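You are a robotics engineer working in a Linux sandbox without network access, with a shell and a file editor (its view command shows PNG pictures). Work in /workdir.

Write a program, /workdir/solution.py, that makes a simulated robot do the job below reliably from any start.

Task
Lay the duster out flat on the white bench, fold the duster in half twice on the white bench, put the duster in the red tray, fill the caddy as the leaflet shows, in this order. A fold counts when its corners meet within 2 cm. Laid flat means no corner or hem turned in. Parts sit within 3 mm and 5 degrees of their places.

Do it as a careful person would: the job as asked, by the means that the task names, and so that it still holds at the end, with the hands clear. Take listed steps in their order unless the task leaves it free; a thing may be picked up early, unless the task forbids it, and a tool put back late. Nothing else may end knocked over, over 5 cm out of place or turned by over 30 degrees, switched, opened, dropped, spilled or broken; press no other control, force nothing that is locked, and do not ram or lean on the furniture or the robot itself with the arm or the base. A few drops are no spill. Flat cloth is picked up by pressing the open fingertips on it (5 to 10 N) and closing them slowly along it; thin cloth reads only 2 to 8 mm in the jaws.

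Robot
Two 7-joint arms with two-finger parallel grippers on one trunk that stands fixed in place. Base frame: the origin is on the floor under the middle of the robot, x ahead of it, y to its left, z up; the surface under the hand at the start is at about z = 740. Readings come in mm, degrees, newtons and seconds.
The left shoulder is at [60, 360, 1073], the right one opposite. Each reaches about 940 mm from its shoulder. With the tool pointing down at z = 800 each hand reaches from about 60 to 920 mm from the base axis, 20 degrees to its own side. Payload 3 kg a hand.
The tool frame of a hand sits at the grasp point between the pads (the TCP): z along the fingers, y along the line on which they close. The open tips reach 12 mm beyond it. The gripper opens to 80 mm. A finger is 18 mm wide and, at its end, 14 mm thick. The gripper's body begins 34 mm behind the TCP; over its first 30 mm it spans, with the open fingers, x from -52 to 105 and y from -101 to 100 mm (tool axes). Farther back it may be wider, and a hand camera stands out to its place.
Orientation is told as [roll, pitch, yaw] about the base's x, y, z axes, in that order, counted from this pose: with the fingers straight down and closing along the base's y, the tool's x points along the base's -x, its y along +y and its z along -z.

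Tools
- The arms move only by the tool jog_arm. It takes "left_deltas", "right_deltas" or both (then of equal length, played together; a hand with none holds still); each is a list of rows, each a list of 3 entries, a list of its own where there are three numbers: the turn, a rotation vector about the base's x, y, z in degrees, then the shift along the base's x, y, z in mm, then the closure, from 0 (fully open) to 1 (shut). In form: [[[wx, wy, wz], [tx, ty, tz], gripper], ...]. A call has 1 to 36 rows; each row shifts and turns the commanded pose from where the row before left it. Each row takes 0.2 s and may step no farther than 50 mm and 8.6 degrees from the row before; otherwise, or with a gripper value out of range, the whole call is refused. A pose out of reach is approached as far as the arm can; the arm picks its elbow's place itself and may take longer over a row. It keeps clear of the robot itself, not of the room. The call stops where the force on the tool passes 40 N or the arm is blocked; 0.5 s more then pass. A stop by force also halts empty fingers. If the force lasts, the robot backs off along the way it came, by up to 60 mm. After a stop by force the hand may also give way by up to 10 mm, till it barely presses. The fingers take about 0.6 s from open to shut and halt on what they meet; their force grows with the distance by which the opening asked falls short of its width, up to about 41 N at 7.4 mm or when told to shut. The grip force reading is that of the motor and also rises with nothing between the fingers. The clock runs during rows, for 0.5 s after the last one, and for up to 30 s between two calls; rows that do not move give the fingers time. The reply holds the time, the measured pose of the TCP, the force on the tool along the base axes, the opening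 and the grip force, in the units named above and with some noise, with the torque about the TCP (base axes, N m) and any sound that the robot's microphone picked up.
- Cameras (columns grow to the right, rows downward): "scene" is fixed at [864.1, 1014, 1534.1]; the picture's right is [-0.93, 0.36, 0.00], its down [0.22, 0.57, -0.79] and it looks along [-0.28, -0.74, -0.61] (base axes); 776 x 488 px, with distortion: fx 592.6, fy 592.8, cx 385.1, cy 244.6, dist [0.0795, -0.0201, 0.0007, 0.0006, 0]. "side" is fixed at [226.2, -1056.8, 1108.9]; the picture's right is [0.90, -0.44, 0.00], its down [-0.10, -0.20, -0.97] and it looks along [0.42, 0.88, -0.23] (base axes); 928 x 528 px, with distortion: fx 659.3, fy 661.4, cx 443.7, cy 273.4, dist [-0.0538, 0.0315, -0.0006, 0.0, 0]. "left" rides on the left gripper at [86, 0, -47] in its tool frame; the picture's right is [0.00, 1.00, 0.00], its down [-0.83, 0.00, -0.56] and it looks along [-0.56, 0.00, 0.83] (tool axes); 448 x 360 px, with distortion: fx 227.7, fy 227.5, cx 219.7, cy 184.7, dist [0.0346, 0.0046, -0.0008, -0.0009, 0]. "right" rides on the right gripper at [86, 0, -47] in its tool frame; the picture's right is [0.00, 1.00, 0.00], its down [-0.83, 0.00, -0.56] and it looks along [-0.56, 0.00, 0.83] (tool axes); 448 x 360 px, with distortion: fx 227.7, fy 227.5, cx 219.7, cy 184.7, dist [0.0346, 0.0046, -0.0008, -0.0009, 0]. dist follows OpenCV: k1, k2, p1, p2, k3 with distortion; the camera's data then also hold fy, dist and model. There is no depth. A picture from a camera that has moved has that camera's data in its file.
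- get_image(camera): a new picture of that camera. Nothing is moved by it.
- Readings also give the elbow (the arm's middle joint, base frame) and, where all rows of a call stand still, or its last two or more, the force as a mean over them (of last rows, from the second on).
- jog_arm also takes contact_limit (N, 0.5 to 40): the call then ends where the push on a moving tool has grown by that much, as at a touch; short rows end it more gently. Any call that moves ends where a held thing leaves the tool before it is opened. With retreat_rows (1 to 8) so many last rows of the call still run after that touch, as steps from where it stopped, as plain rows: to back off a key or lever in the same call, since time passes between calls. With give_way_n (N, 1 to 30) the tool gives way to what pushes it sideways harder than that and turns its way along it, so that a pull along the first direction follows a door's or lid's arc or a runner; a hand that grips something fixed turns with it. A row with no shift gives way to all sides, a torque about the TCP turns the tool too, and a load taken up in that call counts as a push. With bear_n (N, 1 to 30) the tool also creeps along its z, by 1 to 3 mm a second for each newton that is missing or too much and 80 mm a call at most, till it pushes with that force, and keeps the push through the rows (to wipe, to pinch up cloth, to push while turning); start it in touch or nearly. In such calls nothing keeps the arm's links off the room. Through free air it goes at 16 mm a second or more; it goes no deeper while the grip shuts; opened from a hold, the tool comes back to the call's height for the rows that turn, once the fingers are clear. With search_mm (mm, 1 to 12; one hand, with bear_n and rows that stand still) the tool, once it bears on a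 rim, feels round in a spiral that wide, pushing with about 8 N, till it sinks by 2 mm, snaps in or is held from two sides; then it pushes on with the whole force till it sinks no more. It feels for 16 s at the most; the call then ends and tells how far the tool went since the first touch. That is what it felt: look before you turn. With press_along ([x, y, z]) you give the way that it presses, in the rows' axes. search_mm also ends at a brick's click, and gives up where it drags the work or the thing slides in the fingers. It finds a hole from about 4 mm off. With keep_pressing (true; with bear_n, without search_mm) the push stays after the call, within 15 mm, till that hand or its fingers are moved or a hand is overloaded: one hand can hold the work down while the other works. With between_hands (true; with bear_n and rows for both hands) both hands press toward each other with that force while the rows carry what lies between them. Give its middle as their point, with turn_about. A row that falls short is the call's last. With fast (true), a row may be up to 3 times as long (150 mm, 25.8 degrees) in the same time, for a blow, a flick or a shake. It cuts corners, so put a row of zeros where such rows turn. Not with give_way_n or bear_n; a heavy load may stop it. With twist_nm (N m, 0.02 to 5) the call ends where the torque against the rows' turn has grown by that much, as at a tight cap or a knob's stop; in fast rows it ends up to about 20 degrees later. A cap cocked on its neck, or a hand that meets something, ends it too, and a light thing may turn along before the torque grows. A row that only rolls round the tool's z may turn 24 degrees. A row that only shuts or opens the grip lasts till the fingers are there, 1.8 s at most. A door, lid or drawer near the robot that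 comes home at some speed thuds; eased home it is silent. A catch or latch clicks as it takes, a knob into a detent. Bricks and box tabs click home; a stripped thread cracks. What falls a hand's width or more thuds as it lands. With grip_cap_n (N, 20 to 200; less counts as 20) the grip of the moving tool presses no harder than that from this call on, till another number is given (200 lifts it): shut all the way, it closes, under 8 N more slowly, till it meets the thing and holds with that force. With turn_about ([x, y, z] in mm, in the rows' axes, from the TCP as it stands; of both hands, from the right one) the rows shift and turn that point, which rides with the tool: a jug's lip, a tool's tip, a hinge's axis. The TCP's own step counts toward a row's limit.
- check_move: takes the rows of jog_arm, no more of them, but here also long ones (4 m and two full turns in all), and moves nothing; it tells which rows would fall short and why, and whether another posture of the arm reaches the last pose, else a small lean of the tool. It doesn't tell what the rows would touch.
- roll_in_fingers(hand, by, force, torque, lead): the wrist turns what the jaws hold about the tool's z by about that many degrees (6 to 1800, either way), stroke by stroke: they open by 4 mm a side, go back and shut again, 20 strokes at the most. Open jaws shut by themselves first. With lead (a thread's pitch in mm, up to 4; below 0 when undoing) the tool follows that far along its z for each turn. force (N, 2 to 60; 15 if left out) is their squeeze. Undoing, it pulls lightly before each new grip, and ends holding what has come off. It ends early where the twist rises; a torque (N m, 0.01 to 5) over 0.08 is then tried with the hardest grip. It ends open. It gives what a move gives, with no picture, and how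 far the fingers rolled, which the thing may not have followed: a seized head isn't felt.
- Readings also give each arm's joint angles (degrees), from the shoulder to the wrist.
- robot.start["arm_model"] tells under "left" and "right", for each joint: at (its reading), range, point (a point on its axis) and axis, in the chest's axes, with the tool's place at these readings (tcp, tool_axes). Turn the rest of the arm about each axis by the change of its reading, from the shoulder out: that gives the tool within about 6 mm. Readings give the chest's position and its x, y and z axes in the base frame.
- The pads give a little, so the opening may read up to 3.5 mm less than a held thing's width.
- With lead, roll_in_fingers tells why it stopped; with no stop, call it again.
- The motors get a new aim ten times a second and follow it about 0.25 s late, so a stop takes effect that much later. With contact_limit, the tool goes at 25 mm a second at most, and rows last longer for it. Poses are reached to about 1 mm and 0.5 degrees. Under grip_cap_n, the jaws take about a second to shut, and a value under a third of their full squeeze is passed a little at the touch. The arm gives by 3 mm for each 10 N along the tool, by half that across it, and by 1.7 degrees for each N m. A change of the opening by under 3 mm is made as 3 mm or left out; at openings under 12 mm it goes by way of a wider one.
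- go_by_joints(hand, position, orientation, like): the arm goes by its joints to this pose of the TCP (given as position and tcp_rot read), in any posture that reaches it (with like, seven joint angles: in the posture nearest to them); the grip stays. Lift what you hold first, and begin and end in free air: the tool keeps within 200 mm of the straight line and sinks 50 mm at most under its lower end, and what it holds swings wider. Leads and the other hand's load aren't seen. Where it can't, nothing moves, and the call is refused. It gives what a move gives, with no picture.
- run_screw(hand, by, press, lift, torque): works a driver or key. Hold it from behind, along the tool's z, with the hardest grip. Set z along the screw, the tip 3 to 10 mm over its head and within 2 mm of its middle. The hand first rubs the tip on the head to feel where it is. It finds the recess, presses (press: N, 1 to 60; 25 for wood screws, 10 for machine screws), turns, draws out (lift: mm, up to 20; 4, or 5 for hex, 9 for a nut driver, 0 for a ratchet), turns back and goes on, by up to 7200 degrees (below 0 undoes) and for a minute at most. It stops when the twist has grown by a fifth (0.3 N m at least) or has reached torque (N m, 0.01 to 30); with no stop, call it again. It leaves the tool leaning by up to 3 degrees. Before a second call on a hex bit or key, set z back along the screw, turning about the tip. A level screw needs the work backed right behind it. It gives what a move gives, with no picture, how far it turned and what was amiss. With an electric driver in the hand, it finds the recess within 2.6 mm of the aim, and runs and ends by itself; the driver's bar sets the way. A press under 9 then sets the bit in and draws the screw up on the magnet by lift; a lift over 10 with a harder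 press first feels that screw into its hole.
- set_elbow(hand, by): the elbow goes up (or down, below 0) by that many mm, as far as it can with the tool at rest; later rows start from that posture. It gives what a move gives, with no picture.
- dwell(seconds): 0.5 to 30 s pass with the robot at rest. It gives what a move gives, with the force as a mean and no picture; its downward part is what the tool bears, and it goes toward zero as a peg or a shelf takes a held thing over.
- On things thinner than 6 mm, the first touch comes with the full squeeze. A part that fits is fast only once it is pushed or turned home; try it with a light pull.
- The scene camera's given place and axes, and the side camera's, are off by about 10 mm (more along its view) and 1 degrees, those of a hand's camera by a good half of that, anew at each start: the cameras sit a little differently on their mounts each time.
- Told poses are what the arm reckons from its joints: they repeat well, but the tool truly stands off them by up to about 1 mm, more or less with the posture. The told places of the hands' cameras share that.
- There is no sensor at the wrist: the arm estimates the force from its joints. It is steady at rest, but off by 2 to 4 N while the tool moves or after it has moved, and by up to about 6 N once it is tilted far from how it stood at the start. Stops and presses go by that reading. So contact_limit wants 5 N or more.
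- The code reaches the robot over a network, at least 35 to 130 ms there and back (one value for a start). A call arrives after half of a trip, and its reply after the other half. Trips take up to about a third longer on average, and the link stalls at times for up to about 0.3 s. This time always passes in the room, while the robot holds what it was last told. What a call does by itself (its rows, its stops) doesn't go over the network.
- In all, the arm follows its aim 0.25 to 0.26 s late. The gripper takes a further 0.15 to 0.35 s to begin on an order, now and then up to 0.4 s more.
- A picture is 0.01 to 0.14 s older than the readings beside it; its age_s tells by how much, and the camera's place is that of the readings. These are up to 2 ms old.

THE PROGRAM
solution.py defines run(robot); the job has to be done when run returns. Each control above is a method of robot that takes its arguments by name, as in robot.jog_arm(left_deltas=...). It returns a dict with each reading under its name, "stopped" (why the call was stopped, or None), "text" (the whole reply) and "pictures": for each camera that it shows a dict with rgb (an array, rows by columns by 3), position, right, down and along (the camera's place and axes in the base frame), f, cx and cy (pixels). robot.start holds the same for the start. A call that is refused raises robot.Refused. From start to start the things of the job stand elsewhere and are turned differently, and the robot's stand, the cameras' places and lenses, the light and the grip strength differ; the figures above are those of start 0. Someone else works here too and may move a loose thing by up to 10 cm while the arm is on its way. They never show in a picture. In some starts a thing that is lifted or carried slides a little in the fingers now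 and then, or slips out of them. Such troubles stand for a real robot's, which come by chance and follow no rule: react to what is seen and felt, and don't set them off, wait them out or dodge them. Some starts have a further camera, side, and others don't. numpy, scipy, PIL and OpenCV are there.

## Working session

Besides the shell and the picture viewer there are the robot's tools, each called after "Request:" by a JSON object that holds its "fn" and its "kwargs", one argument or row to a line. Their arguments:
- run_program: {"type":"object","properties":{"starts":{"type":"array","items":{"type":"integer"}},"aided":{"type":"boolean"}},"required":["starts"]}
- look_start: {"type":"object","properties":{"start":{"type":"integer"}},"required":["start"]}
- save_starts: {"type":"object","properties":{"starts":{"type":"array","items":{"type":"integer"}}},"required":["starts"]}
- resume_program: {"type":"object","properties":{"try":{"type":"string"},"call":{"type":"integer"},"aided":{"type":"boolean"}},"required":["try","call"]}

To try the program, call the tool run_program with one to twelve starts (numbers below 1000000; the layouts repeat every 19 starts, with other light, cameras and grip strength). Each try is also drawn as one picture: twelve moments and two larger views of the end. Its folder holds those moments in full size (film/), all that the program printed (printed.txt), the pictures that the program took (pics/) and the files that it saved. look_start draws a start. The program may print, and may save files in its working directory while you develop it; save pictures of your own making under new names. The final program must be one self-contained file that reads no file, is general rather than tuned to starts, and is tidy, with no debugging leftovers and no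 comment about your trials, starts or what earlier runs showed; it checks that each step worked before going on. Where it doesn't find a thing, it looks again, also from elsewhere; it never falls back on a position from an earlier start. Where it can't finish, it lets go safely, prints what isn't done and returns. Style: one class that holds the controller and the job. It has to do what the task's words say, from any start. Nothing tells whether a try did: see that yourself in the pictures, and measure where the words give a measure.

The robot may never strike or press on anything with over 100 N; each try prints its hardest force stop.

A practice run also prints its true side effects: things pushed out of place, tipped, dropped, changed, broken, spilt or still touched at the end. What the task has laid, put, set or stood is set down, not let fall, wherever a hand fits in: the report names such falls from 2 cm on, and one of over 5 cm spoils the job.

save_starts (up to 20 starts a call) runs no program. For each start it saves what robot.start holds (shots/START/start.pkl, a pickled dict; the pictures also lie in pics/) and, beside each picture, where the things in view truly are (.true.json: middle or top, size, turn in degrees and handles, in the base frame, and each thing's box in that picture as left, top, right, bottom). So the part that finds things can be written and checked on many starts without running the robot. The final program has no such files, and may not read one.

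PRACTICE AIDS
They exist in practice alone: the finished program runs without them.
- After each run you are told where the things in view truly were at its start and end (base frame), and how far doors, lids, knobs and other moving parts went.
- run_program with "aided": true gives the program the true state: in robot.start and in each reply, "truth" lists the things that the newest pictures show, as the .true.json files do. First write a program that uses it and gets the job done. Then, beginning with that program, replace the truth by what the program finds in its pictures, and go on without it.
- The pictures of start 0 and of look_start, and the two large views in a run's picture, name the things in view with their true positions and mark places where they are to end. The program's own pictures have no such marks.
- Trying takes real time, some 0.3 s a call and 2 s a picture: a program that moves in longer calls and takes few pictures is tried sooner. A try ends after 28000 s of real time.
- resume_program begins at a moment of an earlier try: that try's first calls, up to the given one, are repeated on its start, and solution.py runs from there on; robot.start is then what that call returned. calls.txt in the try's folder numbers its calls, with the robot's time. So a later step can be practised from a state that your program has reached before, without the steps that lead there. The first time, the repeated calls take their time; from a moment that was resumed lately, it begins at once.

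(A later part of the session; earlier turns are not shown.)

```bash
cd /workdir && cat src/a_head.py src/b_motion.py src/h_main.py mk.sh dev.py e27.py
```

```text
import math
from itertools import permutations, product, zip_longest

import cv2
import numpy as np
from scipy.optimize import least_squares
from scipy.spatial import cKDTree
from scipy.spatial.transform import Rotation

HANDS = ('left', 'right')
UP = np.array([0.0, 0.0, 1.0])
AHEAD = np.array([1.0, 0.0, 0.0])
ACROSS = np.array([0.0, 1.0, 0.0])
STILL = np.zeros(3)
FINGERS_DOWN = np.diag([-1.0, 1.0, -1.0])
SHOULDER = {'left': np.array([60.0, 360.0, 1073.0]), 'right': np.array([60.0, -360.0, 1073.0])}
MID_YAW = {'left': -45.0, 'right': 45.0}
CAMERA = np.array([86.0, 0.0, -47.0])
HAND_BOXES = [((-21, -102, -125), (21, 102, -34)), ((-53, -18, -110), (-21, 18, -46)),
              ((21, -17, -110), (110, 17, -49)), ((-70, -70, -230), (47, 70, -108))]
PADS = np.array([[-46.0, 43.5, 90.5], [46.0, 43.5, 90.5]])
CLEAR_ROWS = 245
BENCH = 740.0
TOUCH = BENCH + 14.0
BENCH_DEPTH = 680.0
BENCH_WIDTH = 1180.0
SIDE = 333.0
SIZES = [(SIDE, SIDE), (SIDE, 165.0), (165.0, 165.0)]
VIEWS = [(470.0, 2.0), (380.0, 5.0), (310.0, 9.0)]
ONE_LAYER = 2.78
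TIME_FOR_DUSTER = 2000.0
ARCS = [((0.1, 40), (0.3, 64), (0.6, 64), (0.86, 42), (0.97, 22), (1, 14)),
        ((0.12, 55), (0.32, 102), (0.5, 116), (0.68, 102), (0.86, 58), (0.97, 26), (1, 14))]
FLOOR = 4.0
RIM = 34.0


def unit(v):
    v = np.asarray(v, float)
    return v / (np.linalg.norm(v, axis=-1, keepdims=True) + 1e-12)


def at(p, z):
    return np.array([p[0], p[1], z], float)


def gap(a, b):
    return math.hypot(a[0] - b[0], a[1] - b[1])


def heading(v):
    return math.degrees(math.atan2(v[1], v[0]))


def ray(degrees):
    return np.array([math.cos(math.radians(degrees)), math.sin(math.radians(degrees)), 0.0])


def wrap(degrees, period=360.0):
    return (degrees + period / 2) % period - period / 2


def spin(vector):
    return Rotation.from_rotvec(np.array(vector, float), degrees=True).as_matrix()


def facing(out, lean=0.0):
    """Fingers down, the camera on the side `out`, the hand leaning that way by `lean`."""
    return tipped(spin((heading(out) - 180) * UP) @ FINGERS_DOWN, at(out, 0), lean)


def tipped(turn, way, degrees):
    """The hand's turn with its body leaning toward `way`."""
    return spin(np.cross(UP, unit(way)) * degrees) @ turn


def posed(points, pose):
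    """Points of a thing that stands on the bench at pose (x, y, yaw)."""
    return points @ spin(pose[2] * UP).T + at(pose, BENCH)


def evenly(points, spacing):
    """Evenly spaced points, counter-clockwise, along a closed line in the plane."""
    if cv2.contourArea(points.astype(np.float32), True) < 0:
        points = points[::-1]
    closed = np.vstack([points, points[:1]])
    run = np.r_[0, np.cumsum(np.linalg.norm(np.diff(closed, axis=0), axis=1))]
    marks = np.arange(spacing / 2, run[-1], spacing)
    return np.column_stack([np.interp(marks, run, closed[:, 0]), np.interp(marks, run, closed[:, 1]), np.zeros(len(marks))])


def tiers(top, *stack):
    """A thing made of tiers (height reached, length, breadth or 0 if round, tone) with the tone of its top.

    A tone is brightness, redness and yellowness against the bench. The result holds points that span the
    thing's hull, points that cover its skin, and marks: place, normal, tone and the area that each stands for."""
    hull, skin, marks, floor = [], [], [], 0.0
    for height, length, breadth, tone in stack:
        half = np.array([length, breadth or length, 0]) / 2
        if breadth:
            rim = [half * (x, y, 0) for x, y in ((1, 1), (-1, 1), (-1, -1), (1, -1))]
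            faces = [(half * (ray(a) + ray(a + 90) * s), ray(a), abs(half @ ray(a + 90)) * 2 / 3) for a in range(0, 360, 90) for s in (-0.6, 0, 0.6)]
        else:
            rim = [half * ray(a) for a in range(0, 360, 15)]
            faces = [(half * ray(a), ray(a), length * math.pi / 12) for a in range(0, 360, 30)]
        hull += [p + z * UP for p in rim for z in (floor, height)]
        count = max(1, round((height - floor) / 16))
        around = np.vstack([evenly(np.array(rim)[:, :2], 7 + length / 20), rim if breadth else rim[:1]])
        skin += [around + z * UP for z in np.linspace(height, floor, count, endpoint=False)]
        for z in floor + (np.arange(count) + 0.5) * (height - floor) / count:
            marks += [np.r_[p + z * UP, normal, tone, width * (height - floor) / count] for p, normal, width in faces]
        floor = height
    if length > 100:
        spots = [STILL] + [(x, y, 0) for x in np.linspace(-0.92, 0.92, 7) for y in (-0.88, 0, 0.88)]
    else:
        spots = [STILL] + [ray(a) * 0.55 for a in range(0, 360, 60)]
    lid = [np.r_[half * p + floor * UP, UP, top, 4 * half[0] * half[1] / len(spots)] for p in spots]
    skin += [around * share + floor * UP for share in ((0.25, 0.5, 0.75) if length > 100 else (0.4,))]
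    return {'hull': np.array(hull), 'skin': np.vstack(skin), 'marks': np.array(lid + marks), 'height': floor,
            'round': not stack[0][2], 'girth': stack[0][1], 'neck': length, 'hold': floor - (4 if stack[0][1] - length > 10 else 11)}


def stance(thing, tip=STILL, seated=False):
    """The thing turned by `tip` and set on the bench or in its pocket, ringed by marks that must not look like it."""
    turn = spin(tip)
    hull, marks = thing['hull'] @ turn.T, thing['marks'].copy()
    origin = -at((hull.max(0) + hull.min(0)) / 2, hull[:, 2].min() - FLOOR * seated)
    hull += origin
    marks[:, :3], marks[:, 3:6] = marks[:, :3] @ turn.T + origin, marks[:, 3:6] @ turn.T
    lit = np.maximum(marks[:, 5], 0) - thing['marks'][:, 5]
    marks[:, 6] += 0.5 * lit
    marks[:, 7:9] *= 1 + 0.3 * lit[:, None]
    marks = marks[marks[:, 2] >= RIM * seated]
    colour = np.hypot(marks[:, 7], marks[:, 8])
    tone = marks[np.argmax(colour + 0.1 * (marks[:, 5] > 0.7)), 6:9]
    outline = cv2.convexHull(hull[:, :2].astype(np.float32))[:, 0]
    outline = evenly(outline, cv2.arcLength(outline, True) / 20)
    outward = np.cross(unit(np.roll(outline, -1, 0) - np.roll(outline, 1, 0)), UP)
    ring = [np.r_[at(p + out * 9, hull[:, 2].max()), out, tone, -1] for p, out in zip(outline, outward)]
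    upright = not np.any(tip)
    key = marks[np.hypot(marks[:, 0], marks[:, 1]) < 25]
    return dict(thing, hull=hull, skin=thing['skin'] @ turn.T + origin, marks=np.vstack([marks] + ring * (not seated)),
                key=key[::1 + len(key) // 14], turn=turn, origin=origin, upright=upright,
                yaws=[0] if upright and thing['round'] else range(0, 180 if upright else 360, 15))


def leaflet():
    """The leaflet's leaning face about the orange disc in its plan view, with points that fill its bulk."""
    dark, paper, orange = (-1.3, 0, 0), (-0.05, 0.01, 0.02), (-0.6, 0.25, 0.22)
    spots = [(0, 35, orange), (-10, 35, orange), (10, 35, orange), (-214, 60, orange), (-57, 35, (-1.0, 0.22, 0.11)), (-228, 85, (-1.0, -0.08, -0.2))]
    spots += [(u, z, dark) for u, z in ((-75, 58), (-30, 58), (35, 58), (75, 58), (-75, 20), (75, 20), (-40, 99), (43, 99), (-160, 33))]
    spots += [(u, z, paper) for u, z in ((-95, 25), (-95, 90), (94, 25), (94, 90), (-40, 7), (50, 7), (-270, 15), (-125, 100))]
    marks = np.array([np.r_[u, 0.54 * z, z, 0, -0.88, 0.47, tone, 1] for u, z, tone in spots])
    face = [(u, 0.54 * z, z) for u in np.linspace(-312, 108, 22) for z in np.linspace(0, 265, 16)]
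    prop = [(u, y, z) for u in (-312, 108) for y in np.linspace(0, 193, 9) for z in np.linspace(0, 265, 9) if y > 0.54 * z]
    return {'marks': marks, 'key': marks[:1], 'skin': np.array(face + prop), 'yaws': range(-120, -59, 5)}


REST = {'left': (np.array([420.0, 230.0, 1080.0]), facing(ACROSS)), 'right': (np.array([430.0, -450.0, 1080.0]), facing(-ACROSS))}
TRAY = stance(tiers((-0.5, 0.31, 0.16), (24, 243, 243, (-0.9, 0.33, 0.17))))
TRAY_WALLS = TRAY['skin'][np.abs(TRAY['skin'][:, :2]).max(1) > 115]
CADDY = stance(tiers((-0.95, 0, -0.015), (34, 210, 128, (-1.5, 0, 0))))
LEAFLET = leaflet()
PARTS = {
    'loupe': tiers((-0.22, -0.048, -0.065), (40, 29, 0, (-0.55, 0, 0)), (58, 30, 0, (-1.25, 0, 0))),
    'can': tiers((-0.9, 0, 0), (64, 34, 0, (-1.05, -0.14, 0.04)), (76, 34, 0, (-0.9, -0.06, 0.02)),
                 (88, 34, 0, (-1.15, -0.16, 0.04)), (108, 30, 0, (-1.3, 0, 0))),
    'tube': tiers((0.2, 0, 0.01), (65, 26, 0, (-0.38, 0, 0.01)), (82, 26, 0, (-0.75, 0, 0)), (102, 27, 0, (-0.32, 0, 0.01))),
    'bottle': tiers((0.19, 0, 0.01), (82, 40, 0, (-0.9, -0.06, -0.16)), (105, 22, 0, (-0.4, 0, 0))),
    'pot': tiers((-0.24, 0.24, 0.24), (20, 44, 0, (-0.9, 0.2, 0.18)), (38, 44, 0, (-0.82, 0.1, 0.1)), (60, 45, 0, (-0.72, 0.26, 0.24))),
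    'block': tiers((-0.68, 0.27, 0.15), (65, 44, 20, (-1.1, 0.24, 0.125))),
    'brush': tiers((-0.2, 0.08, 0.19), (66, 30, 16, (-0.72, 0.075, 0.23)), (82, 27, 10, (-0.75, 0.09, 0.24))),
}
POCKETS = {'loupe': (79.2, 34), 'can': (27.5, 34), 'tube': (-22.5, 34), 'bottle': (-76, 34),
           'brush': (70, -34), 'pot': (0, -33.5), 'block': (-70, -34)}
UPRIGHT = {name: stance(part) for name, part in PARTS.items()}
LYING = {name: [stance(part, tip) for tip in [(0, 90, 0), (90, 0, 0)][:2 - part['round']]] for name, part in PARTS.items()}
SEATED = {name: stance(part, seated=True) for name, part in PARTS.items()}


class GiveUp(Exception):
    pass


class Job:
    def __init__(self, robot):
        self.robot = robot
        self.now = robot.start
        self.closure = {h: 0.0 if self.width(h) > 70 else 1 - self.width(h) / 80 for h in HANDS}
        self.mount = {h: np.zeros(6) for h in HANDS}
        self.things = {}
        self.misses = dict.fromkeys(PARTS, 0)
        self.near_edge = self.right_edge = self.zone = self.parking = self.tray_home = self.view = None
        self.last_hold, self.open_side, self.widest = None, None, 0.0
        self.draws = self.stale = self.fumbles = self.bite = 0
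        self.luck = np.random.default_rng(0)

    def note(self, *words):
        pass


    # ---------------------------------------------------------------- motion

    def place(self, hand):
        return np.array(self.now[hand + '_position'], float)

    def turn(self, hand):
        return Rotation.from_euler('xyz', self.now[hand + '_tcp_rot'], degrees=True).as_matrix() @ FINGERS_DOWN

    def width(self, hand):
        return float(self.now[hand + '_grip_width'])

    def load(self, hand):
        return float(self.now[hand + '_wrist_force'][2])

    def holds(self, hand):
        return self.closure[hand] > 0.99 and self.width(hand) > 0.8

    @staticmethod
    def split(hand, place, turn):
        """Tilt and yaw of a pose, the yaw counted so that the wrist never winds past its ends."""
        axis = np.cross(-UP, turn[:, 2])
        tilt = unit(axis) * math.degrees(math.atan2(np.linalg.norm(axis), -turn[2, 2]))
        middle = heading(place - SHOULDER[hand]) + MID_YAW[hand]
        return tilt, middle + wrap(heading(-(spin(-tilt) @ turn)[:, 0]) - middle)

    def wound(self, hand, place, turn):
        """How many degrees the wrist stands from the middle of its range at this pose."""
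        return abs(self.split(hand, place, turn)[1] - heading(place - SHOULDER[hand]) - MID_YAW[hand])

    def rows(self, ways, step, swing=8.3, brisk=False):
        """Rows along straight legs through (place, turn, closure) marks; None keeps a value. Brisk rows are twice as long where high up."""
        ways = {h: w if isinstance(w, list) else [w] for h, w in ways.items()}
        last = {h: (self.place(h), self.turn(h), self.closure[h]) for h in ways}
        rows = {h: [] for h in ways}
        for marks in zip_longest(*ways.values(), fillvalue=()):
            legs, count = {}, 0
            for hand, mark in zip(ways, marks):
                start = last[hand]
                end = tuple(s if m is None else m for m, s in zip(mark + (None,) * 3, start))
                (tilt0, yaw0), (tilt1, yaw1) = self.split(hand, *start[:2]), self.split(hand, *end[:2])
                legs[hand] = (start, end, tilt0, yaw0, tilt1, yaw1)
                angle = math.hypot(np.linalg.norm(tilt1 - tilt0) + 0.3 * abs(yaw1 - yaw0), yaw1 - yaw0)
                size = max(np.linalg.norm(end[0] - start[0]) / step, angle / swing, abs(end[2] - start[2]))
                count = max(count, math.ceil(size / (1 + (brisk and min(start[0][2], end[0][2]) > 870)) - 0.004))
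            for hand, (start, end, tilt0, yaw0, tilt1, yaw1) in legs.items():
                before = start[1]
                for share in np.linspace(0, 1, count + 1)[1:]:
                    turn = spin(tilt0 + (tilt1 - tilt0) * share) @ spin((yaw0 + (yaw1 - yaw0) * share) * UP) @ FINGERS_DOWN
                    rows[hand].append([Rotation.from_matrix(turn @ before.T).as_rotvec(degrees=True).tolist(),
                                       ((end[0] - start[0]) / count).tolist(),
                                       float(start[2] + (end[2] - start[2]) * share)])
                    before = turn
                last[hand] = end
        return rows, last

    def jog(self, rows, **options):
        """Plays rows; tells whether they ran to their end."""
        for first in range(0, len(next(iter(rows.values()))), 36):
            part = {h: r[first:first + 36] for h, r in rows.items()}
            self.now = self.robot.jog_arm(**{h + '_deltas': r for h, r in part.items()}, **options)
            for hand, played in part.items():
                self.closure[hand] = played[-1][2]
            if self.now['stopped']:
                self.note('STOP', self.now['stopped'][:90], self.place(hand).round(), self.now[hand + '_wrist_force'])
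                return False
        return True

    def move(self, ways, step=45.0, rest=0, **options):
        """Moves the hands together through their marks; tells whether they all arrived."""
        rows, goal = self.rows(ways, step, brisk='fast' in options)
        for hand in rows:
            rows[hand] += [[[0, 0, 0], [0, 0, 0], float(goal[hand][2])]] * rest
        if not self.jog(rows, **options):
            return False
        arrived = all(np.linalg.norm(self.place(h) - goal[h][0]) < 9 and
                      Rotation.from_matrix(self.turn(h) @ goal[h][1].T).magnitude() < 0.06 for h in rows)
        self.note(*(() if arrived else ('SHORT', {h: (self.place(h).round().tolist(), goal[h][0].round().tolist()) for h in rows}, [t[t.find('row'):][:150] for t in self.now['text'].split('\n') if 'out of reach' in t])))
        return arrived

    def reachable(self, ways):
        rows = self.rows(ways, 300.0, 50.0)[0]
        try:
            text = self.robot.check_move(**{h + '_deltas': r[:36] for h, r in rows.items()})['text']
        except self.robot.Refused:
            return False
        self.note(*(('NOREACH', text[:170]) if 'fall short' in text else ()))
        return 'fall short' not in text

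    def shift(self, steps, **options):
        return self.move({h: (self.place(h) + s,) for h, s in steps.items()}, **options)

    def jaws(self, widths, count=1, **options):
        return self.jog({h: [[[0, 0, 0], [0, 0, 0], 1 - w / 80]] * count for h, w in widths.items()}, **options)

    def risen(self, hand, level):
        """The mark over the hand at this level or higher; on the way up, an arm that is folded tight opens a little."""
        place = self.place(hand)
        out = at(place - 207 * self.turn(hand)[:, 2] - SHOULDER[hand], 0)
        return (place if place[2] > level - 3 else at(place, level) + unit(out) * max(0.0, 278 - np.linalg.norm(out)),)

    def unwind(self, hand):
        """Brings an arm whose elbow or wrist has wandered off back to its plain posture, at its resting place."""
        joints = self.now[hand + '_joint angles']
        if max(abs(joints[2]), abs(joints[4])) < 50 and joints[3] < 172:
            return
        place, turn = REST[hand]
        self.note(hand, 'joints', np.round(joints).tolist())
        side = 1 if hand == 'right' else -1
        bearing, yaw = heading(place - SHOULDER[hand]), self.split(hand, place, turn)[1]
        self.move({hand: self.risen(hand, 1080)})
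        try:
            self.now = self.robot.go_by_joints(hand=hand, position=place.tolist(),
                                               orientation=Rotation.from_matrix(turn @ FINGERS_DOWN).as_euler('xyz', degrees=True).tolist(),
                                               like=[side * bearing, -20, 0, 135, 0, 65, side * (bearing - yaw)])
        except self.robot.Refused:
            self.move({hand: REST[hand]})
        self.note(hand, 'unwound', np.round(self.now[hand + '_joint angles']).tolist())

    def skins(self, *left_out):
        return np.vstack([posed(thing['skin'], pose) for name, (thing, pose) in self.things.items() if name not in left_out])

    @staticmethod
    def clearance(place, turn, opening, points, fingers=1.0):
        """The least distance between a hand at this pose and these points or the bench; the fingers' is weighted."""
        jaw = opening / 2
        boxes = HAND_BOXES + [((-9, -jaw - 15, -12), (9, jaw + 15, 12)), ((-11, -jaw - 25, -34), (11, jaw + 25, -12))]
        local = (points - place) @ turn
        local = local[np.abs(local).max(1) < 300]
        least = min(weight * np.linalg.norm(np.maximum(0, np.maximum(low - local, local - high)), axis=1).min(initial=100)
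                    for (low, high), weight in zip(boxes, (1, 1, 1, 1, fingers, fingers)))
        return min(least, min(place[2] + np.minimum(low * turn[2], high * turn[2]).sum() for low, high in HAND_BOXES) - BENCH + 10)

    @staticmethod
    def in_range(hand, place, turn):
        return 260 < np.linalg.norm((place - 207 * turn[:, 2] - SHOULDER[hand])[:2]) < 786

    # ---------------------------------------------------------------- the job

    def plan_bench(self):
        """Chooses where the tray waits, and the zone in which both hands reach all over the flat duster."""
        self.parking = np.array([min(self.near_edge + BENCH_DEPTH - 123, 955), self.right_edge + 147, 0])
        x = min(max(self.near_edge + 185, 520), self.parking[0] - 326)
        in_reach = SHOULDER['left'][1] - math.sqrt(776 ** 2 - (x + SIDE / 2 - 4 - SHOULDER['left'][0]) ** 2) - SIDE / 2 - 23
        self.zone = np.array([x, max(min(self.skins('tray', 'leaflet')[:, 1].min() - 285, -220), self.right_edge + 330, in_reach), 0])
        self.note('zone', self.zone.round(), 'parking', self.parking.round())

    def put_duster_away(self, heap):
        """Clears room on the bench, then flattens, folds and stows the duster."""
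        self.plan_bench()
        self.move({'right': REST['right']})
        self.clear_zone(heap)
        self.move({'left': [self.risen('left', 950), REST['left']]})
        near = heap.mean(0)
        for _ in range(8):
            for _ in range(4):
                if self.tray_home is None or gap(self.things['tray'][1], self.parking) < 40:
                    break
                outline = self.see_duster(near)
                if np.abs(outline - at(self.things['tray'][1], 0)).max(1).min() > 130:
                    break
                self.draw_out(outline, None)
            self.slide_tray(self.parking)
            if self.stow(self.fold_duster(near)):
                return
            near = self.zone
        raise GiveUp('the duster is not folded and in the tray')

    def stand_clear(self):
        """Sets down whatever a hand still holds and takes both hands up and away."""
        for hand in HANDS:
            if self.holds(hand):
                self.move({hand: (at(self.place(hand), TOUCH + 10),)}, 5, contact_limit=6)
                self.jaws({hand: min(80, self.width(hand) + 30)})
            self.move({hand: self.risen(hand, 980)})
        self.move({h: REST[h] + (0.0,) for h in HANDS})

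    def work(self):
        steps = ['lay the duster flat, fold it twice and put it in the tray', 'fill the caddy']
        try:
            heap = self.survey()
            try:
                self.put_duster_away(heap)
                steps.pop(0)
            finally:
                if self.tray_home is not None:
                    self.stand_clear()
                    self.slide_tray(self.tray_home)
            self.fill_caddy()
            print('The job is done.')
        except (GiveUp, self.robot.Refused) as reason:
            print('Not done: %s (%s).' % ('; '.join(steps), reason))
        self.stand_clear()
#!/bin/sh
cat src/[a-h]_*.py > core.py; cat core.py mounts_dev.py dev.py "$1" > solution.py; python3 -m py_compile solution.py


import time, pickle, json, traceback
class TimeUp(Exception): pass
class Spy:
    def __init__(s, robot): s.r = robot; s.start = robot.start; s.Refused = robot.Refused; s.truth = {}; s.n = 0; s.take(robot.start); s.t0 = time.time(); s.limit = 1e9
    def take(s, rep):
        for t in rep.get('truth', []) or []: s.truth[t['name'] + ('_top' if 'top' in t else '')] = t
        return rep
    def __getattr__(s, k):
        def f(**kw):
            if time.time() - s.t0 > s.limit: raise TimeUp()
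            s.n += 1
            return s.take(getattr(s.r, k)(**kw))
        return f
class Dev(Job):

    def adopt(j):
        j.robot.get_image(camera='scene'); T = j.T
        B = T['white bench_top']['top']; j.near_edge, j.right_edge = B[0] - 340, B[1] - 590
        j.things['tray'] = TRAY, np.array([min(j.near_edge + 557, 955), j.right_edge + 147, 0]); j.things['caddy'] = CADDY, j.true('caddy')
        j.tray_home = np.array([B[0] - 150, B[1] - 325, 0])
        for k in PARTS:
            if j.true(k) is not None: j.things[k] = UPRIGHT[k], j.true(k)
        key = min(MOUNTS, key=lambda m: gap(m[0], j.true('caddy')))
        j.mount = {h: np.array(m) for h, m in zip(HANDS, key[1:])}
        j.parking = j.things['tray'][1].copy()
        j.zone = np.array([min(max(j.near_edge + 185, 520), min(j.near_edge + 557, 955) - 318), np.clip(j.skins('tray')[:, 1].min() - 285, j.right_edge + 330, -220), 0])
    last = None
    def laid(self, kind, ends): pass
    def __init__(self, robot):
        self.t0 = time.time(); self.shots = []
        super().__init__(Spy(robot)); self.T = self.robot.truth
        self.rng = np.random.default_rng(int(self.place('left').sum() * 10 + self.place('right').sum() * 7))
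    def note(self, *a):
        if a:
            with open('log.txt', 'a') as f: print('[%3d %5.1f|%4.0f]' % (self.robot.n, self.now['time'], time.time() - self.t0), *a, file=f)
    def picture(self, cam):
        w = super().picture(cam); v = {k: x for k, x in w.items() if k not in ('soft', 'tones')}
        v['truth'] = json.loads(json.dumps(self.T)); v['n'] = self.robot.n; v['mount'] = self.mount[cam].copy()
        v['last'] = self.last; v['tcp'] = self.place(cam); v['turn'] = self.turn(cam); v['width'] = self.width(cam)
        with open('views.pkl', 'ab') as f: pickle.dump(v, f)
        return w
    def true(self, name):
        for k, t in self.T.items():
            if k.split()[-1] == name: return np.r_[t['centre'][:2], t.get('yaw', 0)]
    def probe(self, a=None, b=None, c=None):
        if not self.T: return ''
        if isinstance(a, str) and a == 'pocket': return 'pocket err %s' % (posed(at(POCKETS[b], 0), c) - posed(at(POCKETS[b], 0), self.true('caddy')))[:2].round(1)
        if isinstance(a, str) and a == 'hem':
            q = np.array(self.T['duster']['own_corners'], float); q = q[np.argsort(np.linalg.norm((q - b)[:, :2], axis=1))[:2]]
            return 'eff %s' % [((at(b, 0) - at(p, 0)) @ np.column_stack([np.cross(UP, c), c])).round(1).tolist() for p in q if gap(p, b) < 70]
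        if isinstance(a, str):
            if self.true(a) is None: return ''
            e = b - self.true(a); e[2] = wrap(e[2], 90 if a == 'tray' else 180); return 'err %s' % e.round(1)
        c = np.array(self.T['duster']['own_corners'], float)
        if a is None: return 'spread %.0f %s' % (max(np.linalg.norm(p - q) for p in c for q in c), (c - c.mean(0)).round().astype(int).tolist())
        k = np.argsort(c @ a); c = c[k]
        return [((p - q if p[2] > q[2] else q - p) @ np.column_stack([np.cross(a, UP), a, UP])).round().tolist() for p, q in (c[:2], c[2:])]
    def see_duster(self, *a, **k):
        o = super().see_duster(*a, **k); d = self.T.get('duster')
        if d: self.note('TRUE', np.array(d['own_corners'], int).tolist(), 'top', d['top_z'], 'open', d['lies_open'])
        self.vary()
        return o
    def vary(self): pass
    def survey(self):
        heap = super().survey()
        if self.T:
            B = self.T['white bench_top']['top']
            self.note('SURVEY edges', round(self.near_edge - B[0] + 340), round(self.right_edge - B[1] + 590), {k: (p - self.true(k))[:2].round(1).tolist() for k, (_, p) in self.things.items() if k != 'leaflet' and self.true(k) is not None})
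        return heap
def guarded(j, limit, f):
    j.robot.limit = limit
    try: f()
    except (GiveUp, TimeUp) as e: j.note('END', repr(e))
    except Exception: j.note('CRASH', traceback.format_exc())
    else: j.note('END ok')

class Exp(Dev):
    def corners_now(j):
        return np.array(j.T['duster']['own_corners'], float)
    def error(j, folds):
        c = j.corners_now()[:, :2]; d = np.linalg.norm(c[:, None] - c, axis=2)
        return d.max() if folds == 2 else (d + 999 * np.eye(4)).min(1).max()
    def laid(j, kind, start):
        if kind in ('pinched', 'placed') and j.T:
            j.last = kind
            j.picture('right')
            j.last = None
            j.note('STAGE', kind, j.corners_now().astype(int).tolist(), [j.place(h).round().astype(int).tolist() for h in HANDS], [j.width(h) for h in HANDS])
    def layer_left(j, *a):
        j.last = 'layer'
        r = super().layer_left(*a)
        j.last = None
        if j.T: j.note('LAYER', r, j.corners_now().astype(int).tolist(), j.place('left').round().tolist())
        return r
    def neat(j, outline, box, folds, level=0.0):
        seen = super().neat(outline, box, folds, level)
        if folds and j.T:
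            e = j.error(folds); j.note('VERDICT', folds, level, seen, 'true %.0f' % e, 'fumbles', j.fumbles, j.corners_now().astype(int).tolist())
        return seen
def run(robot):
    j = Exp(robot)
    guarded(j, 4000, j.work)
```

```bash
cd /workdir && sed -n 236,300p src/f_cloth.py && cat src/e_shape.py
```

```text
                inward = np.cross(unit(point - head), UP) * np.sign(off)
                if self.depth_in(outline, point + unit(head - point) * 15 + inward * 35) > 5:
                    yield abs(off) + gap(point, head) / 10, [(head, 40, 0, False), (point, 15, 9, False)], inward

    def far_ends(self, outline):
        """Pairs of spots of the duster that lie far apart."""
        points = outline[::4]
        apart = np.triu(np.linalg.norm(points[:, None] - points[None], axis=2))
        for flat in np.argsort(-apart, axis=None)[:1500:3]:
            a, b = points[flat // len(points)], points[flat % len(points)]
            inside = min(self.depth_in(outline, p + unit(q - p) * 40) for p, q in ((a, b), (b, a)))
            if gap(a, b) > 270 and inside > 7:
                yield gap(a, b) + min(inside, 16), [(a, 40, 0, False), (b, 40, 0, False)], STILL

    def lay_route(self, span, reach):
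        """Stations that draw the hanging duster over the bench's near edge and lay it down, and the hands' lean."""
        end = self.zone[0] + reach
        begin = max(end - 430, 265)
        marks = [(begin, 1110), (begin + 25, 1010), (end - 105, 835), (end - 12, 784), (end + 3, 777), (end, TOUCH + 7)]
        for shift, lean in product((0, 20, -20, 35), (10, 20) if span > 205 else (20,)):
            y = self.zone[1] + shift - max(0.0, span - SIDE + 26) / 2
            way = [(np.array([x, y + span / 2, z]), facing(ACROSS, lean)) for x, z in marks]
            if self.workable('left', way[-1][0] + 8 * AHEAD, way[-1][1]) and self.unhindered({'left': way}):
                break
        else:
            y, lean = self.zone[1] + SIDE / 2 - 13 - max(span, 260) / 2, 20
        return [(np.array([x, y, z]), 90, span) for x, z in marks], lean

    def lay_out(self, holds, kind):
        """Lifts the duster in both hands by the best of these holds and lays it out; tells whether one was tried."""
        checks, reach = 0, 100 if kind == 'ends' else SIDE / 2 - 30
        for worth, ends, inward in sorted(holds, key=lambda hold: -hold[0]):
            ends = ends if 25 < heading(ends[0][0] - ends[1][0]) % 360 < 205 else ends[::-1]
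            leans = (10, 0, 20, 26) if gap(ends[0][0], ends[1][0]) - ends[0][1] - ends[1][1] > 205 else (20,)
            choices = self.hand_spots(ends, inward, leans) if worth > 0 and checks < 6 else []
            if not choices:
                continue
            spots = choices[0]
            middle, course, span = self.line(spots['left'][0], spots['right'][0])
            lift = [(at(middle + (self.zone - middle) * 0.4, 900), course, span), (at(self.zone - 60 * AHEAD, 1110), 90, span)]
            route, lean = self.lay_route(span, reach)
            checks += 1
            if not self.can_carry(spots, lift + route[:3] + route[-1:], lean):
                continue
            self.note('DO', kind, round(worth), [(e[0][:2].round().tolist(),) + e[1:3] for e in ends], 'lean', lean)
            singly = [h for h, end in zip(HANDS, ends) if end[3]]
            if self.pinch(spots, {h: end[2] for h, end in zip(HANDS, ends) if end[2]}, singly, dip=-1 if singly else 2):
                if self.carry(lift, lean, 45) and self.carry(*self.lay_route(self.take_up_slack(kind, ends), reach), 32):
                    self.laid(kind, ends)
                    self.let_go({h: 12 * AHEAD for h in HANDS})
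                else:
                    self.set_down()
            return True
        return False

    def take_up_slack(self, kind, ends):
        """The span at which the hands lay the duster; unless they hold a whole hem, it is felt out."""
        left, right = self.place('left'), self.place('right')
        if kind == 'hem':
            return SIDE - 4 - ends[0][1] - ends[1][1]
        pull = unit(left - right) * max(0.0, (400 if kind == 'ends' else SIDE + 5 - ends[0][1] - ends[1][1]) - gap(left, right)) / 2
        if np.linalg.norm(pull) > 3:
            self.shift({'left': pull, 'right': -pull}, step=5, contact_limit=5)
        self.note('stretched', round(gap(self.place('left'), self.place('right'))))
        return gap(self.place('left'), self.place('right')) - (6 if self.now['stopped'] else 0)

    # ---------------------------------------------------------------- the duster's shape

    def see_duster(self, near, distance=470.0, height=2.0):
        """Looks down on the duster, from elsewhere too if it isn't at `near`, and returns its outline."""
        for hand in HANDS:
            self.unwind(hand)
        others = [np.array([self.near_edge + x, y, 0]) for x, y in ((200, -300), (250, -20), (350, -400), (250, -150))]
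        for tries in range(7):
            poses = {'left': REST['left'], 'right': self.aim(at(near, BENCH), -AHEAD, distance)}
            self.move({h: [self.risen(h, 900), poses[h] + (0.0,)] for h in HANDS}, rest=1, fast=True)
            self.view = self.picture('right')
            outline = self.patch(self.view, self.yellow, height)
            if outline is None:
                near, distance = others[tries % len(others)], 520.0
                continue
            low, high = outline.min(0), outline.max(0)
            if tries > 3 or (max(near[0] - low[0], high[0] - near[0]) < 0.52 * distance and gap((low + high) / 2, near) < 130):
                return outline
            near, distance = np.clip((low + high) / 2, (420, -520, 0), (720, 40, 0)), max(distance, high[0] - low[0] + 40)
        raise GiveUp('the duster was not found on the bench')

    def close_up(self, hand, point, along, inward):
        """The spots, counted along and inward from a point, at which the hand's own camera sees the duster."""
        view, marks = self.picture(hand), np.arange(-24, 30, 0.5)
        grid = np.stack(np.meshgrid(marks, marks), -1)
        pixels = self.project(view, at(point, BENCH + 1) + grid @ np.array([along, inward])).astype(np.float32)
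        return grid[cv2.remap(self.yellow(view, 0.075), pixels, None, cv2.INTER_LINEAR) > 0.5]

    def hem_offset(self, hand, point, inward):
        """How far inward of `point` the duster's edge lies under the hovering hand."""
        spots = self.close_up(hand, point, np.cross(UP, inward), inward)
        return np.median([spots[spots[:, 0] == along, 1].min(initial=30) for along in range(-6, 7)])

    def corner_near(self, hand, point, along, inward):
        """The tip of the corner that lies about at `point`, or that point if none shows there."""
        spots = self.close_up(hand, point, along, inward)
        tip = spots[np.argmin(spots.sum(1))] if len(spots) else STILL[:2]
        return point + tip @ np.array([along, inward]) * (np.abs(tip).max() < 23)

    @staticmethod
    def spread(outline):
        """The share of the duster's full area that an outline covers."""
        return cv2.contourArea(outline[:, :2].astype(np.float32)) / SIDE ** 2

    @staticmethod
    def depth_in(outline, point):
        return cv2.pointPolygonTest(outline[:, :2].astype(np.float32), (float(point[0]), float(point[1])), True)

    @staticmethod
    def straight(outline, index, way, limit, slack):
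        """How far the outline runs straight from a point, in which direction and through where."""
        points = outline[(index + way * np.arange(3, int(limit / 2) + 1)) % len(outline)]
        count = 12
        while count < len(points):
            along = unit(points[count] - points[0])
            if np.abs(np.cross(points[:count] - points[0], along)[:, 2]).max() > slack:
                break
            count += 1
        count = max(12, count - 3)
        along = np.linalg.svd(points[:count] - points[:count].mean(0), full_matrices=False)[2][0]
        return 2.0 * (count + 2), along * np.sign(along @ (points[count - 1] - points[0])), points[:count].mean(0)

    def corners(self, outline):
        """The outline's pointed places, each with its two edges."""
        back, on = np.roll(outline, 12, 0) - outline, np.roll(outline, -12, 0) - outline
        opening = np.degrees(np.arctan2(np.cross(on, back)[:, 2], (on * back).sum(1))) % 360
        found = []
        for index in np.flatnonzero(opening < 135):
            if opening[index] > opening[(index + np.arange(-10, 11)) % len(outline)].min():
                continue
            (run0, edge0, mean0), (run1, edge1, mean1) = (self.straight(outline, index, way, 110, 5) for way in (-1, 1))
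            angle = (heading(edge0) - heading(edge1)) % 360
            tip = outline[index]
            if 30 < angle < 140:
                cross = mean0 + edge0 * np.cross(mean1 - mean0, edge1)[2] / np.cross(edge0, edge1)[2]
                tip = cross if gap(cross, tip) < 9 else tip
            found.append({'index': index, 'tip': tip, 'back': edge0, 'on': edge1, 'angle': angle, 'run': min(run0, run1),
                          'blunt': gap(tip, outline[index])})
        return found

    @staticmethod
    def frame(outline):
        """The four corners, a long side first, of the quadrangle that an outline follows; None if it follows none."""
        box = np.column_stack([cv2.boxPoints(cv2.minAreaRect(outline[:, :2].astype(np.float32))), np.zeros(4)])
        box = box if np.cross(box[1] - box[0], box[2] - box[1])[2] > 0 else box[::-1]
        for _ in range(2):
            lines = []
            for a, b in zip(box, np.roll(box, -1, 0)):
                run, off = (outline - a) @ unit(b - a), np.cross(unit(b - a), outline - a)[:, 2]
                points = outline[(run > 12) & (run < gap(a, b) - 12) & (np.abs(off) < 25)]
                if len(points) < 20:
                    return None
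                lines.append((points.mean(0), np.linalg.svd(points - points.mean(0), full_matrices=False)[2][0]))
            box = np.array([m + e * np.cross(n - m, f)[2] / np.cross(e, f)[2] for (m, e), (n, f) in zip(lines[-1:] + lines[:-1], lines)])
        return box if gap(box[0], box[1]) > gap(box[1], box[2]) else np.roll(box, 1, 0)

    def flaws(self, outline, box, folds):
        """By how much each side of the box is too long, and by how much the outline misses each of its corners."""
        off = np.abs([self.depth_in(box, point) for point in outline])
        apart = np.linalg.norm(outline[:, None] - box, axis=2)
        dents = np.array([max(apart[:, k].min(), off[apart.argmin(1) == k].max(initial=0)) for k in range(4)])
        return np.linalg.norm(box - np.roll(box, -1, 0), axis=1) - SIZES[folds] * 2, dents

    def creases(self, outline, height):
        """The area of dark lines, cast by turned hems and loose layers, well inside the outline in the latest picture."""
        low, size = outline.min(0)[:2], np.ptp(outline, axis=0).astype(int) + 1
        x, y = np.meshgrid(low[0] + np.arange(size[0]), low[1] + np.arange(size[1]))
        pixels = self.project(self.view, np.stack([x, y, np.full_like(x, BENCH + height)], -1)).astype(np.float32)
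        light = np.log(cv2.remap(self.view['soft'][..., :2].sum(2), pixels, None, cv2.INTER_LINEAR, borderMode=cv2.BORDER_REPLICATE))
        inside = cv2.fillPoly(np.zeros(light.shape, np.uint8), [np.rint(outline[:, :2] - low).astype(np.int32)], 1)
        depth = cv2.distanceTransform(np.pad(inside, 1), cv2.DIST_L2, 3)[1:-1, 1:-1]
        weight = (depth > 4).astype(np.float32)
        fine, coarse = (cv2.GaussianBlur(light * weight, (0, 0), s) / (cv2.GaussianBlur(weight, (0, 0), s) + 1e-6) for s in (1.5, 7))
        return int(np.sum((fine - coarse < -0.045) & (depth > 11)))
```

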